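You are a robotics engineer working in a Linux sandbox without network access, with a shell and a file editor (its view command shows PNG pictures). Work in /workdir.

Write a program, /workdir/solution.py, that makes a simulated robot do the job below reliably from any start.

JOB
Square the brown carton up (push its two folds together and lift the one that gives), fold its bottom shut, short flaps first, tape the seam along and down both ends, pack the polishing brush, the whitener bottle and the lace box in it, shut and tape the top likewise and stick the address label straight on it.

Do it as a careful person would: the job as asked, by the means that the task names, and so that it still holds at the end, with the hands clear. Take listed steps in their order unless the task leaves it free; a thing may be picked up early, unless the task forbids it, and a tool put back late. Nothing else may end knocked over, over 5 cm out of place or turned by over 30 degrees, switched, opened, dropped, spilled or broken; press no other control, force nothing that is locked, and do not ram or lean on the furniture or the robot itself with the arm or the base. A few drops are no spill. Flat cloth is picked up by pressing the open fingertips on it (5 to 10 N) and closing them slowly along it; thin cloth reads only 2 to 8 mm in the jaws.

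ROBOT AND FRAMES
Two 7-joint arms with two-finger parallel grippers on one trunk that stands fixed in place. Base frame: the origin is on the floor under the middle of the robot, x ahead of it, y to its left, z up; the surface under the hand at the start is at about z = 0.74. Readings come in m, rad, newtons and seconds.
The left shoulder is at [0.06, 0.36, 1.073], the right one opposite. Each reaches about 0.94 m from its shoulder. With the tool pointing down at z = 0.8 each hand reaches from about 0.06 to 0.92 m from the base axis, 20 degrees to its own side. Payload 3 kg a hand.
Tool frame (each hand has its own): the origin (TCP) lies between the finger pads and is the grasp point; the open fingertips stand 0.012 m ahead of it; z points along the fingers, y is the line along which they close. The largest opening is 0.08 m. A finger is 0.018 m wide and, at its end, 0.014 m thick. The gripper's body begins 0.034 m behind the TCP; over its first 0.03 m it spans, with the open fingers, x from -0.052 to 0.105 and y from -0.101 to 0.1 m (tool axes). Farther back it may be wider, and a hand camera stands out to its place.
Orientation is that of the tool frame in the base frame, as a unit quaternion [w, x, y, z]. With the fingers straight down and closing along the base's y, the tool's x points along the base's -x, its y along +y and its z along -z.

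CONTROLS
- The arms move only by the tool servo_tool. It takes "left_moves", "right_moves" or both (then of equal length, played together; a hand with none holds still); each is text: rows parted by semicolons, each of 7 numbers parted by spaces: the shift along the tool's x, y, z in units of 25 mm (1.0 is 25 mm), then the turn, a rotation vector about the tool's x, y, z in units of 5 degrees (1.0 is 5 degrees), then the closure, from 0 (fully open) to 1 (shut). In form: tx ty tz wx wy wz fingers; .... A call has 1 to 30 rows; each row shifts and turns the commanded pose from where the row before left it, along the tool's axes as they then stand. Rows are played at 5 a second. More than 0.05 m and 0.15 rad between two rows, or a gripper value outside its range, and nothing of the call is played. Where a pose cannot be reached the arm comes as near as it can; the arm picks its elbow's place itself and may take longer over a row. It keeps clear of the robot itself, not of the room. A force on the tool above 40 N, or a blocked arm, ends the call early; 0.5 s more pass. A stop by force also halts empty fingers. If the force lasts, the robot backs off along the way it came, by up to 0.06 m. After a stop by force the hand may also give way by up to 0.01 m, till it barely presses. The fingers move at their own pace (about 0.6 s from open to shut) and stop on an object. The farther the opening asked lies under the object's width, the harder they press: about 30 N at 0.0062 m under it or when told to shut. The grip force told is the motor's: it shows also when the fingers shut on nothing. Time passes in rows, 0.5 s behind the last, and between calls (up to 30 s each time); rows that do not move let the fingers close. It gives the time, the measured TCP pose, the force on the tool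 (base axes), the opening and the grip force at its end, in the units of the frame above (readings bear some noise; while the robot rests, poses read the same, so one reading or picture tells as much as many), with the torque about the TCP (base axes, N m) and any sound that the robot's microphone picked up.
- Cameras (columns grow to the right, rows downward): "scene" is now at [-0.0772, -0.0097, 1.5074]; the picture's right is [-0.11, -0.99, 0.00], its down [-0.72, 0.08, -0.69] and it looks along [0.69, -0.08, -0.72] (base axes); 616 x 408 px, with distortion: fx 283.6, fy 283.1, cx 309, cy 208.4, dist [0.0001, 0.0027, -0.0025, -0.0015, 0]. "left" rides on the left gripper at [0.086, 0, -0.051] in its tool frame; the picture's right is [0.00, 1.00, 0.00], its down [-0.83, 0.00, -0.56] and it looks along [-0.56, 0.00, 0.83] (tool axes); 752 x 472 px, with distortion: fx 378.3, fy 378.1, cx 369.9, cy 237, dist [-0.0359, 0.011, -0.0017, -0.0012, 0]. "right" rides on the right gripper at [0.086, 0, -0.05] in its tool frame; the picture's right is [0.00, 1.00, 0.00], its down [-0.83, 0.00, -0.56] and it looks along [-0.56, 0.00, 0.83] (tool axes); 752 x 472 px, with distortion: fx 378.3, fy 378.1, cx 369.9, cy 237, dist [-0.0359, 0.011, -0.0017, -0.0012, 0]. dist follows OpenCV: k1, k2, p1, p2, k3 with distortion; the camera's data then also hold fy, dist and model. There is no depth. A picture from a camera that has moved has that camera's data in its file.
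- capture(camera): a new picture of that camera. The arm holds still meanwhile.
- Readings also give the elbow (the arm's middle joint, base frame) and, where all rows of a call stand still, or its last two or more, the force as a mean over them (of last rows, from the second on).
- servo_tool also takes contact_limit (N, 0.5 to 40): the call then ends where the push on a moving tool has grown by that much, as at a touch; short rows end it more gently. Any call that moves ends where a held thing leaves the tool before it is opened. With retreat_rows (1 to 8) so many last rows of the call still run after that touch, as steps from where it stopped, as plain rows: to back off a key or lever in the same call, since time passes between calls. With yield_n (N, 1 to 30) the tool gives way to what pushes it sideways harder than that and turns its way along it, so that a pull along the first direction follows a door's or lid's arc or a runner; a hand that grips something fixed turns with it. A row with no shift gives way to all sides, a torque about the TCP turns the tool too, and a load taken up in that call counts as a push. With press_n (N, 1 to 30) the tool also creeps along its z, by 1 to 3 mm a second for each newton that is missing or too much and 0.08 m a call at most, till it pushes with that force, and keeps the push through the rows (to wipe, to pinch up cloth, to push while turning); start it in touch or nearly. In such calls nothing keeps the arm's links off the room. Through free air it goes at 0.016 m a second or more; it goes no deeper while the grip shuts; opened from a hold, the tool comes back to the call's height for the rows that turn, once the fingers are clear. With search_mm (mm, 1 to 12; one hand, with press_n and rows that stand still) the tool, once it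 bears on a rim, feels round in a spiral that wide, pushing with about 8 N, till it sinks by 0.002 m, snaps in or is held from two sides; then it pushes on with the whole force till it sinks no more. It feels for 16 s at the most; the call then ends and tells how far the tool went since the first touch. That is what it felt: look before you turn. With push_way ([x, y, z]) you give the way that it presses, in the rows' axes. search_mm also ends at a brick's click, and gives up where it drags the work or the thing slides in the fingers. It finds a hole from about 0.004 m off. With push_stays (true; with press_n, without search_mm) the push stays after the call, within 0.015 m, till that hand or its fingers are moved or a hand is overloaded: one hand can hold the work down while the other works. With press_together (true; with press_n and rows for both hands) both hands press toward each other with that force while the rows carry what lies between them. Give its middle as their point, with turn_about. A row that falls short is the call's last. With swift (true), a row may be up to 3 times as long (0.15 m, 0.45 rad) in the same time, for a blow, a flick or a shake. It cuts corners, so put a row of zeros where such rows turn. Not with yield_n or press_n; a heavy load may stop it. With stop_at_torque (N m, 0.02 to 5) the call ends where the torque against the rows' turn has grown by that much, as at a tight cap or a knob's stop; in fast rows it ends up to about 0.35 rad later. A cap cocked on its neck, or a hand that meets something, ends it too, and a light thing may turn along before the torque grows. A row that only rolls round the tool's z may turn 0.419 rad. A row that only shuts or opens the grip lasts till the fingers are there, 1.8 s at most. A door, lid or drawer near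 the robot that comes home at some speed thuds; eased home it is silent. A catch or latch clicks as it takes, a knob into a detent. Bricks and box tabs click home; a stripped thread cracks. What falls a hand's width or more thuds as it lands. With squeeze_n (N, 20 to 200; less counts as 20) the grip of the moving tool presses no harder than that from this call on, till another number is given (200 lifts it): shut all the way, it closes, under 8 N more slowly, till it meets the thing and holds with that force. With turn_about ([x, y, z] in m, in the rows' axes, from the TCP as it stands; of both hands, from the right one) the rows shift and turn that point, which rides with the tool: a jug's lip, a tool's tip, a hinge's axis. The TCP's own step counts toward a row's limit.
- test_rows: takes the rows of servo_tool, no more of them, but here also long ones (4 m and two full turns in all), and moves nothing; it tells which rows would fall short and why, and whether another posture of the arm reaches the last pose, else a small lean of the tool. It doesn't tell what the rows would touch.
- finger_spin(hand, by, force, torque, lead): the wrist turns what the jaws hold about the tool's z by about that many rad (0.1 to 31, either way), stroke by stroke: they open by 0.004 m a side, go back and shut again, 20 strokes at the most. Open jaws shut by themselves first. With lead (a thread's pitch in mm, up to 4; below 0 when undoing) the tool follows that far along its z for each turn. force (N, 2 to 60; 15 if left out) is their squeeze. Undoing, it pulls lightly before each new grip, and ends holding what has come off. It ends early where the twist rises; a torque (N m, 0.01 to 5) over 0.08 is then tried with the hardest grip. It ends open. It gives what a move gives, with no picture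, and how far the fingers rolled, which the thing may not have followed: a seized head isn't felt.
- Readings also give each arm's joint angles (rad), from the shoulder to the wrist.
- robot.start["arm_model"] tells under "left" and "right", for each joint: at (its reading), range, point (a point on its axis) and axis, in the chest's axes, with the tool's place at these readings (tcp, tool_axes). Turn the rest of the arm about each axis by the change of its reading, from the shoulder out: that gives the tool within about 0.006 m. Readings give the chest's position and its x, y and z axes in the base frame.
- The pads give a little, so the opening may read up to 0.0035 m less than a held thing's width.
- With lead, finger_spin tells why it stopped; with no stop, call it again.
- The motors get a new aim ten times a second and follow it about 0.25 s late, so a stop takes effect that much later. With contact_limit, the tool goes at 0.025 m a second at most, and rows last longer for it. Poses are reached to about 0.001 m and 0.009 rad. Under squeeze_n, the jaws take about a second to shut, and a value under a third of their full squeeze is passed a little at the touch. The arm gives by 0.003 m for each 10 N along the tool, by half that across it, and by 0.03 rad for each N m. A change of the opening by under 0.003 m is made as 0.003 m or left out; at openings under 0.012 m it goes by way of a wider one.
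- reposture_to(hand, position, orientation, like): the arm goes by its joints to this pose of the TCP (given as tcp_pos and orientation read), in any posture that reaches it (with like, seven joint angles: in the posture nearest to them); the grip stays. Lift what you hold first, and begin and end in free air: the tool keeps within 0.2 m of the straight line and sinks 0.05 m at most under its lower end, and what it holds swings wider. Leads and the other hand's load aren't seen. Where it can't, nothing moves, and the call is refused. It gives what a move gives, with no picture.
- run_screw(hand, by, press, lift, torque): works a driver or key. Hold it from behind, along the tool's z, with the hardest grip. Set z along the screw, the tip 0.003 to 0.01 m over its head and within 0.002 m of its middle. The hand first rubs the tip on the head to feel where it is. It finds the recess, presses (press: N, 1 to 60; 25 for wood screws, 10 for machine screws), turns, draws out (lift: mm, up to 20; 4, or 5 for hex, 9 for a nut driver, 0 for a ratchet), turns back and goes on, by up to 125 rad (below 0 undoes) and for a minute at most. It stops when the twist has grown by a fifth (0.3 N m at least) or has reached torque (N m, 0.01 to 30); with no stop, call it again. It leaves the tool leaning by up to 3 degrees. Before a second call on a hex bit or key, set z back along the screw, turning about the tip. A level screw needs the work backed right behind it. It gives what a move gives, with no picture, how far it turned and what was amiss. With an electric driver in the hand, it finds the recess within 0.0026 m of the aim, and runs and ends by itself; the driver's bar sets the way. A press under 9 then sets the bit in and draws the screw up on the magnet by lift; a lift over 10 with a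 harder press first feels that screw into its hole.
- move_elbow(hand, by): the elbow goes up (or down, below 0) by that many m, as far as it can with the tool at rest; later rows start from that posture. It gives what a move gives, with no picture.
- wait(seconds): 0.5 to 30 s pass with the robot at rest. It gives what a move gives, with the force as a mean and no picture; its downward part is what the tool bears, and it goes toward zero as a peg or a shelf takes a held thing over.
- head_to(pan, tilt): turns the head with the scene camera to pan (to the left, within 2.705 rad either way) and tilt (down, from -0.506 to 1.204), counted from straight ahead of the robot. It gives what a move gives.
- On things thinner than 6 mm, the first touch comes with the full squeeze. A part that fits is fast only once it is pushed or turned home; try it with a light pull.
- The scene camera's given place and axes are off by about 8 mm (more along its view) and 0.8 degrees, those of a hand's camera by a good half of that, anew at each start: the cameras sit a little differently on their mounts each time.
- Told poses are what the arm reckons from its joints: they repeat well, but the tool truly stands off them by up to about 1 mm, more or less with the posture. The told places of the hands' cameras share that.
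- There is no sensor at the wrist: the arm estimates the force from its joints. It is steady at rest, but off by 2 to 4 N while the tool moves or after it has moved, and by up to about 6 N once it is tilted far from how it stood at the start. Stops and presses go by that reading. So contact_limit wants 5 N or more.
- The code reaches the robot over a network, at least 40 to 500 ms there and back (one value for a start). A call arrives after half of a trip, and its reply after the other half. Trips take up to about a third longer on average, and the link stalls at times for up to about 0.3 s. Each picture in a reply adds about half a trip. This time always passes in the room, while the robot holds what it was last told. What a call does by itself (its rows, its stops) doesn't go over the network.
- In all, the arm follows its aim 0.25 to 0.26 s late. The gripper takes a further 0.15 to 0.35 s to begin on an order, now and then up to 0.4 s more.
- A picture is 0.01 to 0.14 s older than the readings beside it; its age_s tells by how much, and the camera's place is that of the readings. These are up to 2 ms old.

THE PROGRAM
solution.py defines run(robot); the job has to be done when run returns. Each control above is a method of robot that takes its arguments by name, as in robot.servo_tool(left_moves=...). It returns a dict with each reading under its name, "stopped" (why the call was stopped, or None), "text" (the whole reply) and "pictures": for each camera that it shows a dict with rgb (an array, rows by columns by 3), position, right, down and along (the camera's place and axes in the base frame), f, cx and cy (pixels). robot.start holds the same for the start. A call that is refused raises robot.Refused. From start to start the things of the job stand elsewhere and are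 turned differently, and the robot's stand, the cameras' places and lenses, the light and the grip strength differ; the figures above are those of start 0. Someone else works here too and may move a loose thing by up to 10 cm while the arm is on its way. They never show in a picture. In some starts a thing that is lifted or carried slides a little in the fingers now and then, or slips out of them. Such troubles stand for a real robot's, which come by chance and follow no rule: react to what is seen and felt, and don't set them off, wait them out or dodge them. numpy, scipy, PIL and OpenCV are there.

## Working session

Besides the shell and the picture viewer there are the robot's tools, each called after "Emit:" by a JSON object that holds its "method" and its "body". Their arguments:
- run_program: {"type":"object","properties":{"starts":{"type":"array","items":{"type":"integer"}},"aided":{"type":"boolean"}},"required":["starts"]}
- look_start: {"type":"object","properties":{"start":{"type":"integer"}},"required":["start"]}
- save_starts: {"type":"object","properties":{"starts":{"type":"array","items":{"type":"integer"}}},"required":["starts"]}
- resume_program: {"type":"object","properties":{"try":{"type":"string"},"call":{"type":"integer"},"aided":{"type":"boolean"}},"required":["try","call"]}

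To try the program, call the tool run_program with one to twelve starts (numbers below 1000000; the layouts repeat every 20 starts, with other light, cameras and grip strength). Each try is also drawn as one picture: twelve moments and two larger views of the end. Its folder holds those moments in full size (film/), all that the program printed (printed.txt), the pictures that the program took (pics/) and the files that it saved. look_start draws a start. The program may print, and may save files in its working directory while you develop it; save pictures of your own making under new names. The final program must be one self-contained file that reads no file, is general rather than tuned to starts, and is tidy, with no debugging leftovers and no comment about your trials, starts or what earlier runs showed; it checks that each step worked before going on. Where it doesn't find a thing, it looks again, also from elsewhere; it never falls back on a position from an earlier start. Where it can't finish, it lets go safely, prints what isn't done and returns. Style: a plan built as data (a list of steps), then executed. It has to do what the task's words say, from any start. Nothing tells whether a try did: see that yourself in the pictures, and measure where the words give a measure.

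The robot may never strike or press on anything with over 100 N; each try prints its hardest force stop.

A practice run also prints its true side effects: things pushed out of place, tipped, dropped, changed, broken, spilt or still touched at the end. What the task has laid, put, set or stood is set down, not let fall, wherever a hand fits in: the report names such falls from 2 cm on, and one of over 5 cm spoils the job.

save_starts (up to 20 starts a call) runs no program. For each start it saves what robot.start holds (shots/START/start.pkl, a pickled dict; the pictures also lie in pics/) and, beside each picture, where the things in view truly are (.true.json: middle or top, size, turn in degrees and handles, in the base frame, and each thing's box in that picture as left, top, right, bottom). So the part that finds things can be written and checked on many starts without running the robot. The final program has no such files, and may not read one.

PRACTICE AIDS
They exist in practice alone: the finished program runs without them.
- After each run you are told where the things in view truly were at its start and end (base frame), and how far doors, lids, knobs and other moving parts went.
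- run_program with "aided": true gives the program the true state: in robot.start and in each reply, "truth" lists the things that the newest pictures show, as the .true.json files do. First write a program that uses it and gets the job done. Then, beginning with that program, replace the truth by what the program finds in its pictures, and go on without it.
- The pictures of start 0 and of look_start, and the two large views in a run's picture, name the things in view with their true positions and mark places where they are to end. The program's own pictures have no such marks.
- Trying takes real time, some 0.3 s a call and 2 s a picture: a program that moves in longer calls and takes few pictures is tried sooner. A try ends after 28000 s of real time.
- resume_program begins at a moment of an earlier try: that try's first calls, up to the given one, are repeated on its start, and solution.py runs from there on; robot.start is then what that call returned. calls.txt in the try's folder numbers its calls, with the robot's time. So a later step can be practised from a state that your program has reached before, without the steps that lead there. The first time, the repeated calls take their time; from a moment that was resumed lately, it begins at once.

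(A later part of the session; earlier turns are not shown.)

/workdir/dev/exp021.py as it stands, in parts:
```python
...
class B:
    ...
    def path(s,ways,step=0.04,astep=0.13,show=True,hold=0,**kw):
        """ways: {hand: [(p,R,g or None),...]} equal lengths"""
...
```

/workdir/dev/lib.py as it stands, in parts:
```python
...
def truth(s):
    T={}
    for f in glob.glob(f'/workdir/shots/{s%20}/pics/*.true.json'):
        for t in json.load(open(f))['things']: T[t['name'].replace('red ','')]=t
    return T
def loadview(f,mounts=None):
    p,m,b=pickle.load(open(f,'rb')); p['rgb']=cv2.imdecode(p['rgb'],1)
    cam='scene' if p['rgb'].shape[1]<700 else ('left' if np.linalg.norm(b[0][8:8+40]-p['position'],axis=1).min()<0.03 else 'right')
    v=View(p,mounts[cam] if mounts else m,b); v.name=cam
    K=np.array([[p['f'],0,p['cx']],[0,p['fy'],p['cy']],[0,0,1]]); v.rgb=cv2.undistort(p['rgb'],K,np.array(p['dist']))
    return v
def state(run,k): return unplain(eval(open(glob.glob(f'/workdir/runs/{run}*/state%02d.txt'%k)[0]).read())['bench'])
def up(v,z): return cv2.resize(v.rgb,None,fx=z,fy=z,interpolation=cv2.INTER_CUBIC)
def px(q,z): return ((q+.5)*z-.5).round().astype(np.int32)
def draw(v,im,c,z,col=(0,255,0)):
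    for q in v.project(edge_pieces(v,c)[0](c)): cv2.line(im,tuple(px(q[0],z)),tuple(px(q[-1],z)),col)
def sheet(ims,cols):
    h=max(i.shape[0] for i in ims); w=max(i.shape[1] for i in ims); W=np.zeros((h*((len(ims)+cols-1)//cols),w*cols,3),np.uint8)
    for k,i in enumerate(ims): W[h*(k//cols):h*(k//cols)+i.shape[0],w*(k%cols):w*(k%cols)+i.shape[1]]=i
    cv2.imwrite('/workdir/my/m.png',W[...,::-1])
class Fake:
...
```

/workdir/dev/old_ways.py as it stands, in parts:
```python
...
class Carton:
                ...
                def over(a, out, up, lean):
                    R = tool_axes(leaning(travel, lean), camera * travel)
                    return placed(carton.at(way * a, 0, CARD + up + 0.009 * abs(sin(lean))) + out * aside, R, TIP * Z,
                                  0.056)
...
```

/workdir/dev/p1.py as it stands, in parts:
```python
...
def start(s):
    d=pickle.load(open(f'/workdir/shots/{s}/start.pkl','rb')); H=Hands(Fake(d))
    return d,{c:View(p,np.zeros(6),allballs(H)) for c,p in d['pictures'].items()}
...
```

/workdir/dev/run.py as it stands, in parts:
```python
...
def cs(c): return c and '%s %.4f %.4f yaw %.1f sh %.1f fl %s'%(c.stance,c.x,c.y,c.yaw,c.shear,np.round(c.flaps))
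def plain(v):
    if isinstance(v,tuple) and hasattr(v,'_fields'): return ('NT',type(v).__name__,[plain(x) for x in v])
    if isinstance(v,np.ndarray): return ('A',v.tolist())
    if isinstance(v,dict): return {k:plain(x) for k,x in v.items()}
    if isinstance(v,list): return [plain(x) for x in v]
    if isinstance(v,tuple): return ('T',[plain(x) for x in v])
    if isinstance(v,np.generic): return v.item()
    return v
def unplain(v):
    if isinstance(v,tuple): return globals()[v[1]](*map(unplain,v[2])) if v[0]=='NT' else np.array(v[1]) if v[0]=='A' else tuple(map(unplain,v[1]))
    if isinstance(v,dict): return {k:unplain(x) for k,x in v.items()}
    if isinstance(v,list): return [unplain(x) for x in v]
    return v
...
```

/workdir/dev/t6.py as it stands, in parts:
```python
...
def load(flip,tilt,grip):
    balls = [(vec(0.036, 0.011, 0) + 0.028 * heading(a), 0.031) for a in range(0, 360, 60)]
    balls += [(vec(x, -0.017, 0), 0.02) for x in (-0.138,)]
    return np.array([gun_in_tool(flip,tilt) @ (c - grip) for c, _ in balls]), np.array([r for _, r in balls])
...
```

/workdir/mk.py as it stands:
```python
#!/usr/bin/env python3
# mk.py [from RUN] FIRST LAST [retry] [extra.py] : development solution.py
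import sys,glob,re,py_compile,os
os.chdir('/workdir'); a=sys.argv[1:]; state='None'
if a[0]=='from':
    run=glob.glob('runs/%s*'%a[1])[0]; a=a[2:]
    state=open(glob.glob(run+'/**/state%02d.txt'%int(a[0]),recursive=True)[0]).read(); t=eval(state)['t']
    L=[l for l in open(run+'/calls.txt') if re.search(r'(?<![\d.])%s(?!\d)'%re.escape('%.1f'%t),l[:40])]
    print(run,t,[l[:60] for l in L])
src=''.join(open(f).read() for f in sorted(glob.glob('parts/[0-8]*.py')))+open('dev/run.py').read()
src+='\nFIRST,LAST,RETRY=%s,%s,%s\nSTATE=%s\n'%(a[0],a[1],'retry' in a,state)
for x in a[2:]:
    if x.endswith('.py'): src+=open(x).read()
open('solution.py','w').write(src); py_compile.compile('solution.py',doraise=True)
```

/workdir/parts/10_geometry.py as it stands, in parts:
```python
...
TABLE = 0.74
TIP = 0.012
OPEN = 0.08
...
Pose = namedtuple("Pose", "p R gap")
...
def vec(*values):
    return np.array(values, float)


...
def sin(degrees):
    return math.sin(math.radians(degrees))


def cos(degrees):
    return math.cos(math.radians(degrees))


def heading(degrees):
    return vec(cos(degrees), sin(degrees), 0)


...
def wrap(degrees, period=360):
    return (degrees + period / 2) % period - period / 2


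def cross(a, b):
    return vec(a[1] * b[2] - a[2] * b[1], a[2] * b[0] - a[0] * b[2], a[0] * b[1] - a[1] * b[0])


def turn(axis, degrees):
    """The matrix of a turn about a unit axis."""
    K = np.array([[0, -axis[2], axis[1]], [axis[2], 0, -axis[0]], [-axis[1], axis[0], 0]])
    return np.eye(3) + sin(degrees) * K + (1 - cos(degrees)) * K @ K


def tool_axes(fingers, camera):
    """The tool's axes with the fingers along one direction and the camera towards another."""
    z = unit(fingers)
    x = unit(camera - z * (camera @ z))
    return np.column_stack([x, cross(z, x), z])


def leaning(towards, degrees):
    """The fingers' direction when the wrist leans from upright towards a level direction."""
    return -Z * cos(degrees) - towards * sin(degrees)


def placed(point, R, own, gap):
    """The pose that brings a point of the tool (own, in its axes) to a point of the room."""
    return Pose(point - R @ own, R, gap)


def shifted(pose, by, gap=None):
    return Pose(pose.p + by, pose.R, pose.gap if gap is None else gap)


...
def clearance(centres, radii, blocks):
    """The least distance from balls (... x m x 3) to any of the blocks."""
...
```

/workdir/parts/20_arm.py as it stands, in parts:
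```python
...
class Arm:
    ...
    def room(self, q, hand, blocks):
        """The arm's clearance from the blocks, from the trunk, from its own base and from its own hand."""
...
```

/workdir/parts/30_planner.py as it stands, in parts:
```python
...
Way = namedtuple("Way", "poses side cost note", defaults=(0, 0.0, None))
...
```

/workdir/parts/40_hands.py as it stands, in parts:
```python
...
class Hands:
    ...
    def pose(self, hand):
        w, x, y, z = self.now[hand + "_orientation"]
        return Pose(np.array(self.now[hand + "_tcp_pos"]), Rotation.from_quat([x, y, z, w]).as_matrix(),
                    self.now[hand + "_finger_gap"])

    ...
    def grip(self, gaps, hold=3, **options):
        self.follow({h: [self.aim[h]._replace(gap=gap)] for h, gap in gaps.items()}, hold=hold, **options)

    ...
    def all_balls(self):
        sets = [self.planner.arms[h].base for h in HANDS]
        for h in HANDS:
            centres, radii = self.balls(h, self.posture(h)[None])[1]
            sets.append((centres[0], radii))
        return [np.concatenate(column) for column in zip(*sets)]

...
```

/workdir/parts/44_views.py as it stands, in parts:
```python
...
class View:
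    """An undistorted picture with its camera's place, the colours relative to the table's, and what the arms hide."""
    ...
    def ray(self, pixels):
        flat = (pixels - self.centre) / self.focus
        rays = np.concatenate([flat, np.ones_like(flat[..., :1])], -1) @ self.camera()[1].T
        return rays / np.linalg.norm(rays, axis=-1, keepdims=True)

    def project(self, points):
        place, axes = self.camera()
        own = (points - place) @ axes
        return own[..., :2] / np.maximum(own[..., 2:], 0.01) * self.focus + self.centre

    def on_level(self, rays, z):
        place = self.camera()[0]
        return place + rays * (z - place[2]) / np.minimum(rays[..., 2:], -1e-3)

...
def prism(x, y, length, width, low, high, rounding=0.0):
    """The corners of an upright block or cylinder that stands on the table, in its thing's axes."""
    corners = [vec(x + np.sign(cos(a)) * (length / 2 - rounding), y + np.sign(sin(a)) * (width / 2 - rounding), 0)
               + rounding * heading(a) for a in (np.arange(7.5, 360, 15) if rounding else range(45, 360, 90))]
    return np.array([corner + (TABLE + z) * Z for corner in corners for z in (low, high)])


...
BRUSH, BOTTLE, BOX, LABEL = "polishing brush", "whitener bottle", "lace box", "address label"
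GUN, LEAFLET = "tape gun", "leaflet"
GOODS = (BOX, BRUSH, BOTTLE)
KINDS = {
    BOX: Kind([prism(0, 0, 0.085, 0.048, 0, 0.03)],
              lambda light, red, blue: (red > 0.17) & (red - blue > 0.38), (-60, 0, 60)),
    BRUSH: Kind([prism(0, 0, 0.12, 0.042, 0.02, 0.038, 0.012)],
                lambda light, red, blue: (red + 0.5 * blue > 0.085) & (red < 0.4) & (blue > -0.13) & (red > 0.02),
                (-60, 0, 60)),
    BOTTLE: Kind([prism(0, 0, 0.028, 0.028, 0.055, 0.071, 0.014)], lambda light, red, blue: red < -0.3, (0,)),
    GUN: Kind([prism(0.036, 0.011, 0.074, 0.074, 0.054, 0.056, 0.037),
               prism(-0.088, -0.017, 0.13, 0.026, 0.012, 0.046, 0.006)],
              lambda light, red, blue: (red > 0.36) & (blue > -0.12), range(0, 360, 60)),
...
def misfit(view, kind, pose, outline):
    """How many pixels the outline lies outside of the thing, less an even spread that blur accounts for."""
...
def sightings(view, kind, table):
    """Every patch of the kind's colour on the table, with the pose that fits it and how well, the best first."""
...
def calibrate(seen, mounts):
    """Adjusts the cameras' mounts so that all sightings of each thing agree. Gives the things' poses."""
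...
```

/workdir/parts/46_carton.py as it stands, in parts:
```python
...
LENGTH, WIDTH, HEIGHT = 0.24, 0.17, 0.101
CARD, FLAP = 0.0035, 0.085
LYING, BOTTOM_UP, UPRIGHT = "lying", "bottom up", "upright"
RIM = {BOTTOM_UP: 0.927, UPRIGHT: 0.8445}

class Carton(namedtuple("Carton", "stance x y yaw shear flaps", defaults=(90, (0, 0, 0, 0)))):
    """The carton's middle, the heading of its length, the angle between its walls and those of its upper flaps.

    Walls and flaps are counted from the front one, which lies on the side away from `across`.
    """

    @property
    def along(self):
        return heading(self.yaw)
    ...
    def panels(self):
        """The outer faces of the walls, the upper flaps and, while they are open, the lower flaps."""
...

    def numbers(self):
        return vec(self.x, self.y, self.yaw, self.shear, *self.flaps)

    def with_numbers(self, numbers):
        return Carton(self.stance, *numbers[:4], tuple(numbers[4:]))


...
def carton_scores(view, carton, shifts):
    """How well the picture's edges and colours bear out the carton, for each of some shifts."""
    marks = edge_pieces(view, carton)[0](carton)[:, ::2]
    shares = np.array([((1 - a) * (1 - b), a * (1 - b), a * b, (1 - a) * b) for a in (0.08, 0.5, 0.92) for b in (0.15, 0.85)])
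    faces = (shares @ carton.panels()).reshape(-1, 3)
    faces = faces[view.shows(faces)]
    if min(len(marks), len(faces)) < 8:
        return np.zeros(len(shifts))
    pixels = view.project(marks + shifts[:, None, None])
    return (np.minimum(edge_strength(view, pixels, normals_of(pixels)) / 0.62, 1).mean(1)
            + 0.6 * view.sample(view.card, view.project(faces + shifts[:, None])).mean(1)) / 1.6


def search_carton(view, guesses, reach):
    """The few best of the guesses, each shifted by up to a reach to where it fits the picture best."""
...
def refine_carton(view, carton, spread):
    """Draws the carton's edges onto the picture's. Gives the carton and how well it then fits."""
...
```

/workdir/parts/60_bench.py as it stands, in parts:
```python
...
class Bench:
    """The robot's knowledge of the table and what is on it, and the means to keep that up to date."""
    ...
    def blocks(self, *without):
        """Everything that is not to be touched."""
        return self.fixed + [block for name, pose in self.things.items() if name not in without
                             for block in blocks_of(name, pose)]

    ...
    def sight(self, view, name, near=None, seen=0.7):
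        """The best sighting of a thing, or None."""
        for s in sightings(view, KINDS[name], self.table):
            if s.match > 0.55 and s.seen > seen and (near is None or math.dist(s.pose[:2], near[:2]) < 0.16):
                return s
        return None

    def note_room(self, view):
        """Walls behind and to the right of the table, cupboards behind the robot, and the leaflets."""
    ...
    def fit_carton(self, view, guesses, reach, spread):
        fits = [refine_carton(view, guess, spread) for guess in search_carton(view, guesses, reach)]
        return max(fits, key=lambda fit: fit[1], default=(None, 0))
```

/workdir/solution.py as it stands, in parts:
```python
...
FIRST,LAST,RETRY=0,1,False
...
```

```bash
cd /workdir && python3 - <<'E'
p='parts/44_views.py'; s=open(p).read()
s=s.replace("prism(0, 0, 0.085, 0.048, 0, 0.03)","prism(0, 0, 0.085, 0.048, 0.001, 0.03)").replace("prism(0, 0, 0.12, 0.042, 0.02, 0.038, 0.012)","prism(0, 0, 0.118, 0.041, 0.021, 0.035, 0.011)")
s=s.replace("prism(0.036, 0.011, 0.074, 0.074, 0.054, 0.056, 0.037)","prism(0.036, 0.0095, 0.074, 0.074, 0.0535, 0.0545, 0.037)").replace("prism(-0.088, -0.017, 0.13, 0.026, 0.012, 0.046, 0.006)","prism(-0.087, -0.017, 0.129, 0.02, 0.016, 0.044, 0.004)").replace("0.055, 0.071, 0.014","0.0555, 0.071, 0.014")
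open(p,'w').write(s)
E
cat > dev/p6.py <<'E'
exec(open('/workdir/dev/lib.py').read())
TM=pickle.load(open('/workdir/my/truemounts.pkl','rb')); ims=[]
TC={0:(0.524,-0.224,-93),3:(0.44,-0.304,-91),7:(0.405,-0.106,-68),8:(0.516,-0.218,-120),10:(0.476,-0.185,-82),12:(0.393,-0.167,-100),18:(0.4025,-0.146,-65),19:(0.699,-0.255,-109)}
for s in (0,3,7,8,10,12,18,19):
    S=state(f'031_start{s}',1); T=truth(s); M=S['mounts']
    V=[loadview(f,M) for f in sorted(glob.glob(f'/workdir/runs/031_start{s}/view*.pkl'))[1:]]
    seen={n:[] for n in S['things']}; o=''
    for v in V:
        for n in seen:
            if v.name=='scene' or (v.name=='right')==(n==GUN):
                F=[f for f in sightings(v,KINDS[n],S['table']) if math.dist(f.pose[:2],S['things'][n][:2])<0.1][:1]
                seen[n]+=[f._replace(pose=S['things'][n]) for f in F if f.match>.55 and f.seen>.6]
    P=calibrate(seen,M)
    for n in seen:
        o+='| %s '%n[-3:]+('%+.1f %+.1f %+.1f'%(*(1000*(P[n][:2]-T[n]['centre'][:2])),0 if n==BOTTLE else wrap(P[n][2]-T[n]['yaw']-90*(n==LABEL),180)) if n in T else '')
    v=V[-1]; tc=vec(*TC[s][:2],0)+0.085*heading(TC[s][2])
    def shift(z):
        m=M['scene'].copy(); M['scene'][:]=TM[s][:6]; q=v.project((tc+z*Z)[None]); M['scene'][:]=m; return 1000*(v.on_level(v.ray(q),z)[0]-tc)[:2]
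    o+=' | cam '+str(shift(0.75).round(1))+str(shift(1.0).round(1))
    G=[Carton(LYING,*tc[:2],TC[s][2]+d,2) for d in (-6,-3,0,3,6)]
    c,sc=max((refine_carton(v,g,vec(.02,.02,5,.3,.3,.3,.3,.3)) for g in search_carton(v,G,0.04)),key=lambda r:r[1])
    print(s,o,'| C %+.1f %+.1f %+.1f %.2f'%(1000*(c.middle-tc)@c.across,1000*(c.middle-tc)@c.along,c.yaw-TC[s][2],sc))
    if s in (0,7,8,19):
        im=up(v,4); draw(v,im,c._replace(x=tc[0],y=tc[1],yaw=TC[s][2]),4); u,w=px(v.project(tc+.74*Z),4); ims.append(im[w-220:w+220,u-360:u+360])
sheet(ims,2)
E
python3 dev/p6.py
```

```text
0 | box -0.1 +1.1 +0.2| ush -0.2 +1.0 +0.4| tle -0.4 +0.1 +0.0| bel +0.7 +0.2 -0.2| gun  | cam [-0.  -0.2][ 0.1 -0.4] | C -8.5 -2.0 -1.7 0.83
3 | box -0.4 +2.0 -0.3| ush +0.3 +2.0 +0.3| tle +0.1 +1.0 +0.0| bel +0.4 +0.9 +0.1| gun -0.1 -0.3 +0.8 | cam [-0.3 -0. ][ 0.  -0.3] | C -0.9 -3.6 +0.1 0.92
7 | box +0.1 +0.2 +0.1| ush +0.2 +0.9 +0.3| tle +0.7 -0.6 +0.0| bel +0.3 +0.2 +0.1| gun +1.3 -0.6 -0.3 | cam [ 0.2 -0.2][ 0.2 -0.3] | C +0.4 -2.7 +1.5 0.86
8 | box +0.3 +1.9 -0.2| ush +0.3 +1.8 +0.2| tle +0.7 +0.8 +0.0| bel +1.1 +1.8 +0.5| gun  | cam [0.1 0.2][0.3 0.2] | C +0.0 -5.3 +0.6 0.87
10 | box +0.7 -0.9 -0.3| ush -0.4 -1.6 +0.0| tle +0.7 -0.5 +0.0| bel +0.0 -1.1 -0.5| gun -0.5 +0.5 +0.5 | cam [-0.2 -0.2][-0.1  0.1] | C -1.2 -1.8 +0.5 0.87
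12 | box -2.0 +0.3 +0.0| ush -1.7 +0.2 +0.1| tle -1.4 -0.4 +0.0| bel -1.5 -0.8 -0.3| gun -0.6 +0.0 -0.5 | cam [-0.3  0.4][-0.2  0.8] | C -4.5 -2.7 -0.2 0.85
18 | box -0.1 -1.2 +0.5| ush -0.5 -1.8 -0.5| tle -0.9 -1.3 +0.0| bel -0.4 -1.4 -0.1| gun +0.9 -0.5 -0.0 | cam [ 0.3 -0.3][ 0.3 -0.5] | C -0.9 -1.7 +0.0 0.88
19 | box +0.6 +2.3 +1.0| ush +0.3 +1.6 +0.3| tle +1.2 +1.6 +0.0| bel +0.4 +1.5 +0.4| gun  | cam [0.3 0.4][0.6 0.4] | C -2.2 -3.9 +1.4 0.81
```

View /workdir/my/m.png

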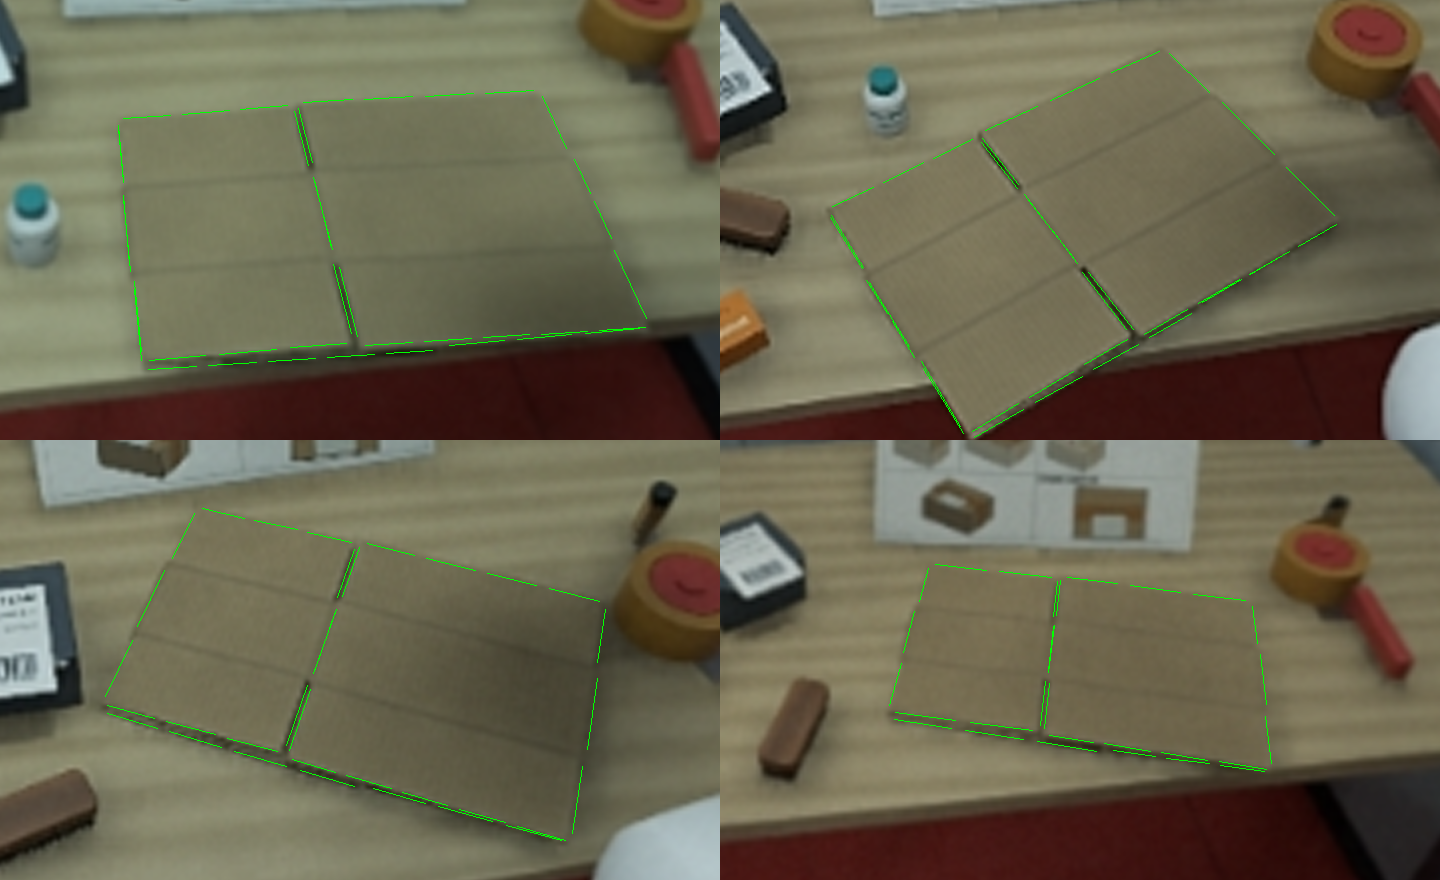

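```bash
cd /workdir
cat > parts/50_ways.py <<'E'

# ---------------------------------------------------------------- ways to set the carton up

def shut_tips(point, normal, R):
    """The pose in which the shut fingertips touch a surface at a point."""
    own = np.abs(normal @ R)
    return placed(point + normal * (0.009 * own[0] + 0.014 * own[1]), R, TIP * Z, 0.0)


def with_hover(poses, height, gap=None):
    """The poses, begun and ended from above."""
    return [shifted(poses[0], height * Z, gap), *poses, shifted(poses[-1], height * Z, gap)]


def glide(first, last, steps):
    """Cartons evenly spaced from after the first up to the last."""
    return [first.with_numbers(first.numbers() + (last.numbers() - first.numbers()) * k / steps)
            for k in range(1, steps + 1)]


def dragging_ways(path, hand):
    """The shut fingers press on the flat carton and draw it along."""
    end = -1 if hand == "left" else 1
    return [Way(with_hover([placed(c.middle + end * 0.09 * c.along + (TABLE + 0.003) * Z,
                                   tool_axes(-Z, turn(Z, yaw) @ c.along * end), TIP * Z, 0.0) for c in path], 0.1))
            for yaw in (0, 60, -60, 90, -90)]


def opening_ways(carton, hand):
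    """The fingertips' edges push the two folds together; the right one follows its fold up and back."""
    outward, lean = (-carton.along, 6) if hand == "left" else (carton.along, 8)
    R = tool_axes(leaning(outward, lean), -carton.along)
    poses = []
    for shear, apart in ((2, 0.019), (2, 0), *((a, 0) for a in (5, 8, 14, 21, 30, 40, 50, 60, 70, 80, 89, 75, 60, 45, 35, 25)),
                         (25, 0.012)):
        squeeze = np.interp(shear, (2, 10, 30), (0.007, 0.005, 0.001)) - apart
        fold = np.interp(shear, (2, 90), (0, 0.03)) - (LENGTH + WIDTH) / 2
        if hand == "left":
            stop = max(CARD * sin(shear), (CARD - 0.0612 * cos(shear)) / sin(shear) + 0.0368)
            along, up = fold - stop + squeeze, 0.003
        else:
            along, up = fold + LENGTH + WIDTH * cos(shear) - squeeze, 0.003 + WIDTH * sin(shear)
        edge = vec(-0.009 if hand == "left" else 0.009, 0, TIP)
        poses.append(placed(carton.middle + along * carton.along + (TABLE + up) * Z, R, edge, 0.0))
    return [Way(with_hover(poses, 0.11))]


def standing_ways(carton, goal):
    """One finger hooks under the upper layer's near flap; the hand tips the tube up, pinches it and sets it down."""
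    span = HEIGHT + 2 * FLAP
    pivot = carton.middle + carton.across * span / 2 + TABLE * Z
    lip = -carton.across * span + (CARD + WIDTH * sin(carton.shear)) * Z
    drag = goal.at(0, WIDTH * sin(goal.shear) / 2, FLAP) - (pivot + turn(-carton.along, 90) @ lip)
    ways = []
    for camera in (1, -1):
        for pitch in (40, 50):
            def hold(angle, gap, by=0.0 * Z):
                R = tool_axes(leaning(-carton.across, 90 - max(angle, pitch)), -camera * carton.along)
                return placed(pivot + turn(-carton.along, angle) @ lip + by, R, vec(0, -camera * gap / 2, -0.013), gap)

            poses = [hold(0, 0.05, by) for by in (0.1 * Z - 0.06 * carton.across, -0.01 * Z - 0.04 * carton.across, -0.01 * Z)]
            poses += [hold(angle, 0.05) for angle in (0, 10, 20, 28, 35)]
            poses += [hold(35, gap) for gap in (0.04, 0.03, 0.02, 0.01, 0)]
            poses += [hold(35 + 55 * k, 0, k * (drag + 0.008 * Z)) for k in np.linspace(0, 1, 7)[1:]]
            poses += [hold(90, 0, drag)]
            poses += [poses[-1]._replace(gap=0.04), shifted(poses[-1], 0.1 * Z, 0.04)]
            ways.append(Way(poses, cost=0.02 * (pitch - 40)))
    return ways


def pinching_ways(path, lifts, hand):
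    """The hand pinches a short flap of the standing carton and goes along with it through a path."""
    ways = []
    for end in (1, -1):
        for camera in (1, -1):
            poses = []
            for carton, lift in zip(path, lifts):
                run = heading(carton.yaw + carton.shear)
                point = carton.at(end * LENGTH / 2, 0, 0.06 + lift) + end * cross(run, Z) * CARD / 2
                poses.append(Pose(point, tool_axes(-Z, camera * run), 0.0))
            poses = [poses[0]._replace(gap=0.045), *poses, poses[-1]._replace(gap=0.045)]
            ways.append(Way(with_hover(poses, 0.07), end if hand == "left" else -end))
    return ways


# ---------------------------------------------------------------- ways to shut and tape it

def short_flap_ways(carton, hand):
    """The open hand's inner finger folds a short flap in and down, then creases it against its wall."""
    line = [(-0.025, 0.125), (-0.025, 0.065), (-0.01, 0.065), (0.015, 0.055), (0.03, 0.04), (0.04, 0.02), (0.042, 0),
            (0.042, -0.038), (0.026, -0.038), (0.042, -0.038), (0.042, 0.02), (0.03, 0.125)]
    ways = []
    for end in (1, -1):
        out = end * carton.along
        for side in (1, -1):
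            R = tool_axes(-Z, side * carton.across * cos(20) + out * sin(20))
            inner = vec(0, -0.047 * np.sign(R[:, 1] @ out), TIP)
            poses = [placed(carton.at(end * (LENGTH / 2 - d), 0, z - 0.004), R, inner, OPEN) for d, z in line]
            ways.append(Way(poses, end if hand == "left" else -end))
    return ways


def long_flap_ways(carton, hand):
    """The shut fingers push a long flap over from outside, press it and lift off."""
    line = [(0, 0.125, 0.03), (0, 0.066, 0.03), (0, 0.066, 0.004), (15, 0.066, 0), (35, 0.06, 0), (60, 0.052, 0),
            (78, 0.045, 0), (92, 0.042, 0), (50, 0.052, 0.004), (25, 0.08, 0.02), (0, 0.125, 0.03)]
    ways = []
    for side in (1, -1):
        out = side * carton.across
        holds = [(tool_axes(leaning(out, lean), turn(Z, yaw) @ out), 0.004 * abs(lean - 20) + 0.003 * abs(yaw))
                 for lean in (0, 15, 30, 45) for yaw in (-30, 0, 30)]
        for end in (1, -1):
            for skew in (0, 30, 60):
                towards = end * carton.along * cos(skew) + out * sin(skew)
                holds.append((tool_axes(leaning(towards, 24), towards), 0.15))
        for R, cost in holds:
            poses = []
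            for angle, radius, off in line:
                normal = out * cos(angle) + Z * sin(angle)
                point = carton.at(0, side * WIDTH / 2, 0) + radius * (Z * cos(angle) - out * sin(angle))
                poses.append(shut_tips(point + normal * (CARD + off), normal, R))
            ways.append(Way(poses, side if hand == "left" else -side, cost))
    return ways


Grip = namedtuple("Grip", "point axes")
ROLLER, ROLLER_RADIUS = vec(0.142, -0.0495, 0.77), 0.012
GUN_GRIPS = [Grip(vec(-0.046, -0.017, 0.77), tool_axes(leaning(-X, tilt), camera * X))
             for camera, tilt in ((-1, 0), (1, 0), (1, 25))]
HANDOVER, RESUME = 5, 8


def carried(grip, balls):
    """A thing's balls in the axes of the tool that holds it."""
    return np.array([(centre - grip.point) @ grip.axes for centre, _ in balls]), np.array([r for _, r in balls])


def gun_load(grip):
    level = ROLLER[2] * Z
    balls = [(level + vec(0.036, 0.01, 0) + 0.028 * heading(a), 0.031) for a in range(0, 360, 60)]
    balls += [(ROLLER + z * Z, 0.013) for z in (-0.015, 0.015)] + [(level + vec(0.105, -0.028, 0), 0.026)]
    return carried(grip, balls + [(level + vec(x, -0.017, 0), 0.018) for x in (-0.08, -0.11, -0.138)])


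def tape_ways(carton, grip):
    """The gun's roller runs up one end wall, along the seam and down the other end wall."""
    end, r = LENGTH / 2 + CARD, ROLLER_RADIUS
    wall, top = end + r - 0.013, r - 0.009
    ways = []
    for way in (1, -1):
        travel = way * carton.along
        for first, last, cost in ((-15, 55, 0), (3, 46, 0.25)):
            line = [(-end - 0.05, 0.04, first), (-end - 0.03, -0.062, first), (-wall, -0.062, first),
                    (-wall, -0.004, first), (-end + 0.003, top, first / 2), (-0.06, top, 8), (-0.02, top, 16),
                    (0.02, top, 24), (0.06, top, 33), (end - 0.003, top, 46), (wall, -0.004, last), (wall, -0.064, last),
                    (end + 0.03, -0.06, last), (end + 0.07, 0.06, 35)]
            poses = []
            for along, up, lean in line:
                x, y = leaning(travel, lean), leaning(-travel, 90 + lean)
                axes = np.column_stack([x, y, cross(x, y)])
                roller = carton.at(way * along, 0, 0.0015 + up)
                poses.append(Pose(roller + axes @ (grip.point - ROLLER), axes @ grip.axes, 0.0))
            ways.append(Way(poses, way, cost, grip))
    return ways


def holding_ways(carton, spots, gap, height):
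    """Both fingertips come down on the shut top at one of some spots, side by side across the seam's way."""
    ways = []
    for along, across in spots:
        for camera in (1, -1):
            for lean in (0, 20, 38, -20, -38):
                for roll in (0, 20, -20) if gap == 0 else (0,):
                    R = turn(carton.along, roll) @ tool_axes(leaning(carton.along, lean), camera * carton.along)
                    pose = shut_tips(carton.at(along, across, 0.0015), Z, R)._replace(gap=gap)
                    ways.append(Way([shifted(pose, height * Z), pose], cost=0.003 * abs(roll)))
    return ways


def turning_ways(carton, goal, hand):
    """Each hand's spread fingertips press on an end wall; together they lift the carton and roll it over."""
    height = RIM[BOTTOM_UP] - 0.075, RIM[UPRIGHT] - HEIGHT + 0.075
    ways = []
    for end in (1, -1):
        for sense in (1, -1):
            for first, last in ((35, 40), (20, 40), (35, 28)):
                def clamp(share, roll, lean, z, off):
                    at = carton.numbers()[:3] * (1 - share) + (goal.numbers()[:3] - (0, 0, 180)) * share
                    along = heading(at[2])
                    R = turn(along, sense * roll) @ tool_axes(leaning(end * along, 90 - lean), Z)
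                    point = vec(at[0], at[1], z) + end * along * (LENGTH / 2 + CARD + off)
                    return placed(point, R, vec(0.009 * np.clip(lean / 8, -1, 1), 0, TIP), 0.06)

                poses = [clamp(0, 0, first, height[0] + 0.1, 0.05), clamp(0, 0, first, height[0], 0.02),
                         clamp(0, 0, first, height[0], -0.004)]
                poses += [clamp(np.clip(roll / 120 - 0.25, 0, 1), roll, lean, 0.93, -0.004) for roll, lean in zip(
                    range(0, 181, 30), first * vec(1, 0.8, 0.4, 0, 0, 0, 0) - last * vec(0, 0, 0, 0, 0.4, 0.8, 1))]
                poses += [clamp(1, 180, -last, height[1] + up, off)
                          for up, off in ((0.02, -0.004), (-0.001, -0.004), (0, 0.02), (0.12, 0.05))]
                ways.append(Way(poses, (sense, end if hand == "left" else -end), 0.005 * (75 - first - last)))
    return ways
E
python3 - <<'E'
p='/workdir/parts/46_carton.py'; s=open(p).read()
s=s.replace('''    def numbers(self):''','''    def room(self, blocks):
        """How far the carton keeps from the blocks."""
        points = (face_shares(np.linspace(0, 1, 9), (0, 0.5, 1)) @ self.panels()).reshape(-1, 3)
        return clearance(points, 0.0, blocks)

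    def numbers(self):''')
s=s.replace('''class Carton(namedtuple''','''def face_shares(firsts, seconds):
    """Weights that turn a panel's four corners into a grid of points on it."""
    return np.array([((1 - a) * (1 - b), a * (1 - b), a * b, (1 - a) * b) for a in firsts for b in seconds])


class Carton(namedtuple''')
s=s.replace('''    shares = np.array([((1 - a) * (1 - b), a * (1 - b), a * b, (1 - a) * b) for a in (0.08, 0.5, 0.92) for b in (0.15, 0.85)])
    faces = (shares @ carton.panels()).reshape(-1, 3)''','''    faces = (face_shares((0.08, 0.5, 0.92), (0.15, 0.85)) @ carton.panels()).reshape(-1, 3)''')
open(p,'w').write(s)
E
cat > dev/scenes.py <<'E'
# build rough bench states for all 20 layouts from the start pictures
exec(open('/workdir/dev/lib.py').read())
out={}
for s in range(20):
    d=pickle.load(open(f'/workdir/shots/{s}/start.pkl','rb')); b=Bench(Fake(d)); T=truth(s)
    v=View(d['pictures']['scene'],b.mounts['scene'],b.hands.all_balls()); b.note_room(v)
    seen={n:b.sight(v,n,seen=0.4) for n in (*GOODS,LABEL,GUN)}
    def res(m):
        b.mounts['scene'][:]=m
        return np.concatenate([m/0.01]+[misfit(v,KINDS[n],vec(*T[n]['centre'][:2],f.pose[2]),f.outline)*0.3 for n,f in seen.items() if n in T])
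    res(least_squares(res,np.zeros(6),x_scale=0.01,loss='soft_l1').x)
    v=View(d['pictures']['scene'],b.mounts['scene'],b.hands.all_balls()); b.note_room(v)
    b.things={n:b.sight(v,n,seen=0.4).pose for n in seen}
    G=[Carton(LYING,b.edge+0.2,(b.things[LABEL][1]+b.things[GUN][1])/2,y,2) for y in range(-126,-55,3)]
    b.carton,sc=b.fit_carton(v,G,0.16,vec(.02,.02,5,.3,.3,.3,.3,.3))
    print(s,'%.3f'%b.edge,len(b.fixed),[np.round(x.centre[:2],2) for x in b.fixed[3:]],cs(b.carton)[:32],'%.2f'%sc,b.things[GUN])
    out[s]=plain({a:v for a,v in vars(b).items() if a not in('robot','hands','planner')})
pickle.dump(out,open('/workdir/my/scenes.pkl','wb'))
E
cat >> dev/lib.py <<'E'
def scene(s):
    b=Bench(Fake(pickle.load(open(f'/workdir/shots/{s}/start.pkl','rb')))); vars(b).update(unplain(pickle.load(open('/workdir/my/scenes.pkl','rb'))[s])); return b
E
python3 dev/scenes.py
```

```text
0 0.384 5 [array([ 0.92, -0.29]), array([0.96, 0.5 ])] lying 0.5058 -0.3027 yaw -95.7 s 0.84 [  0.673  -0.643 -14.499]
1 0.292 5 [array([0.83, 0.63]), array([ 0.88, -0.14])] lying 0.4840 -0.1462 yaw -89.1 s 0.86 [ 0.511 -0.483 10.489]
2 0.236 4 [array([0.79, 0.54])] lying 0.5331 -0.2152 yaw -99.6 s 0.88 [ 0.57  -0.601 -0.82 ]
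3 0.236 5 [array([0.79, 0.45]), array([ 0.79, -0.31])] lying 0.4369 -0.3862 yaw -91.4 s 0.86 [ 0.474 -0.655 -8.015]
4 0.240 5 [array([ 0.82, -0.15]), array([0.8 , 0.64])] lying 0.4292 -0.1469 yaw -89.6 s 0.84 [ 0.452 -0.482  9.633]
5 0.288 4 [array([0.82, 0.49])] lying 0.5151 -0.3286 yaw -87.7 s 0.84 [ 0.577 -0.642  8.05 ]
6 0.384 5 [array([ 0.7 , -0.29]), array([0.95, 0.49])] lying 0.5813 -0.2811 yaw -111.8  0.82 [ 0.638 -0.647 22.753]
7 0.288 5 [array([0.85, 0.59]), array([ 0.62, -0.22])] lying 0.4350 -0.1815 yaw -66.7 s 0.89 [ 0.552 -0.536  4.222]
8 0.240 5 [array([0.8 , 0.54]), array([ 0.85, -0.23])] lying 0.4727 -0.2887 yaw -120.0  0.89 [ 0.43  -0.605 14.006]
9 0.240 4 [array([0.79, 0.54])] lying 0.4526 -0.2805 yaw -73.5 s 0.90 [ 0.436 -0.556 -1.041]
10 0.236 5 [array([ 0.83, -0.18]), array([0.78, 0.5 ])] lying 0.4864 -0.2666 yaw -81.5 s 0.89 [ 0.475 -0.546 -0.647]
11 0.388 5 [array([0.7 , 0.56]), array([ 0.97, -0.28])] lying 0.5933 -0.3216 yaw -98.8 s 0.83 [ 0.577 -0.679 18.54 ]
12 0.236 5 [array([ 0.78, -0.17]), array([0.79, 0.59])] lying 0.3755 -0.2481 yaw -100.3  0.84 [ 0.523 -0.553  7.857]
13 0.236 5 [array([0.8 , 0.54]), array([ 0.85, -0.26])] lying 0.4177 -0.2783 yaw -84.3 s 0.89 [ 0.498 -0.619 17.184]
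14 0.388 5 [array([0.94, 0.49]), array([ 0.94, -0.25])] lying 0.5516 -0.3125 yaw -103.3  0.86 [ 0.72  -0.643  4.111]
15 0.288 5 [array([0.85, 0.59]), array([ 0.88, -0.22])] lying 0.4270 -0.2473 yaw -100.7  0.88 [ 0.579 -0.483 -0.162]
16 0.240 5 [array([0.79, 0.58]), array([ 0.83, -0.26])] lying 0.4283 -0.2071 yaw -80.6 s 0.83 [ 0.447 -0.536 24.485]
17 0.288 5 [array([0.84, 0.63]), array([ 0.88, -0.15])] lying 0.4810 -0.1478 yaw -89.2 s 0.84 [ 0.507 -0.486 10.218]
18 0.236 5 [array([0.79, 0.59]), array([ 0.78, -0.22])] lying 0.4361 -0.2210 yaw -65.1 s 0.89 [ 0.571 -0.527  0.352]
19 0.484 5 [array([ 0.76, -0.3 ]), array([0.8 , 0.47])] lying 0.6693 -0.3328 yaw -107.2  0.80 [ 0.735 -0.67  -5.613]
```

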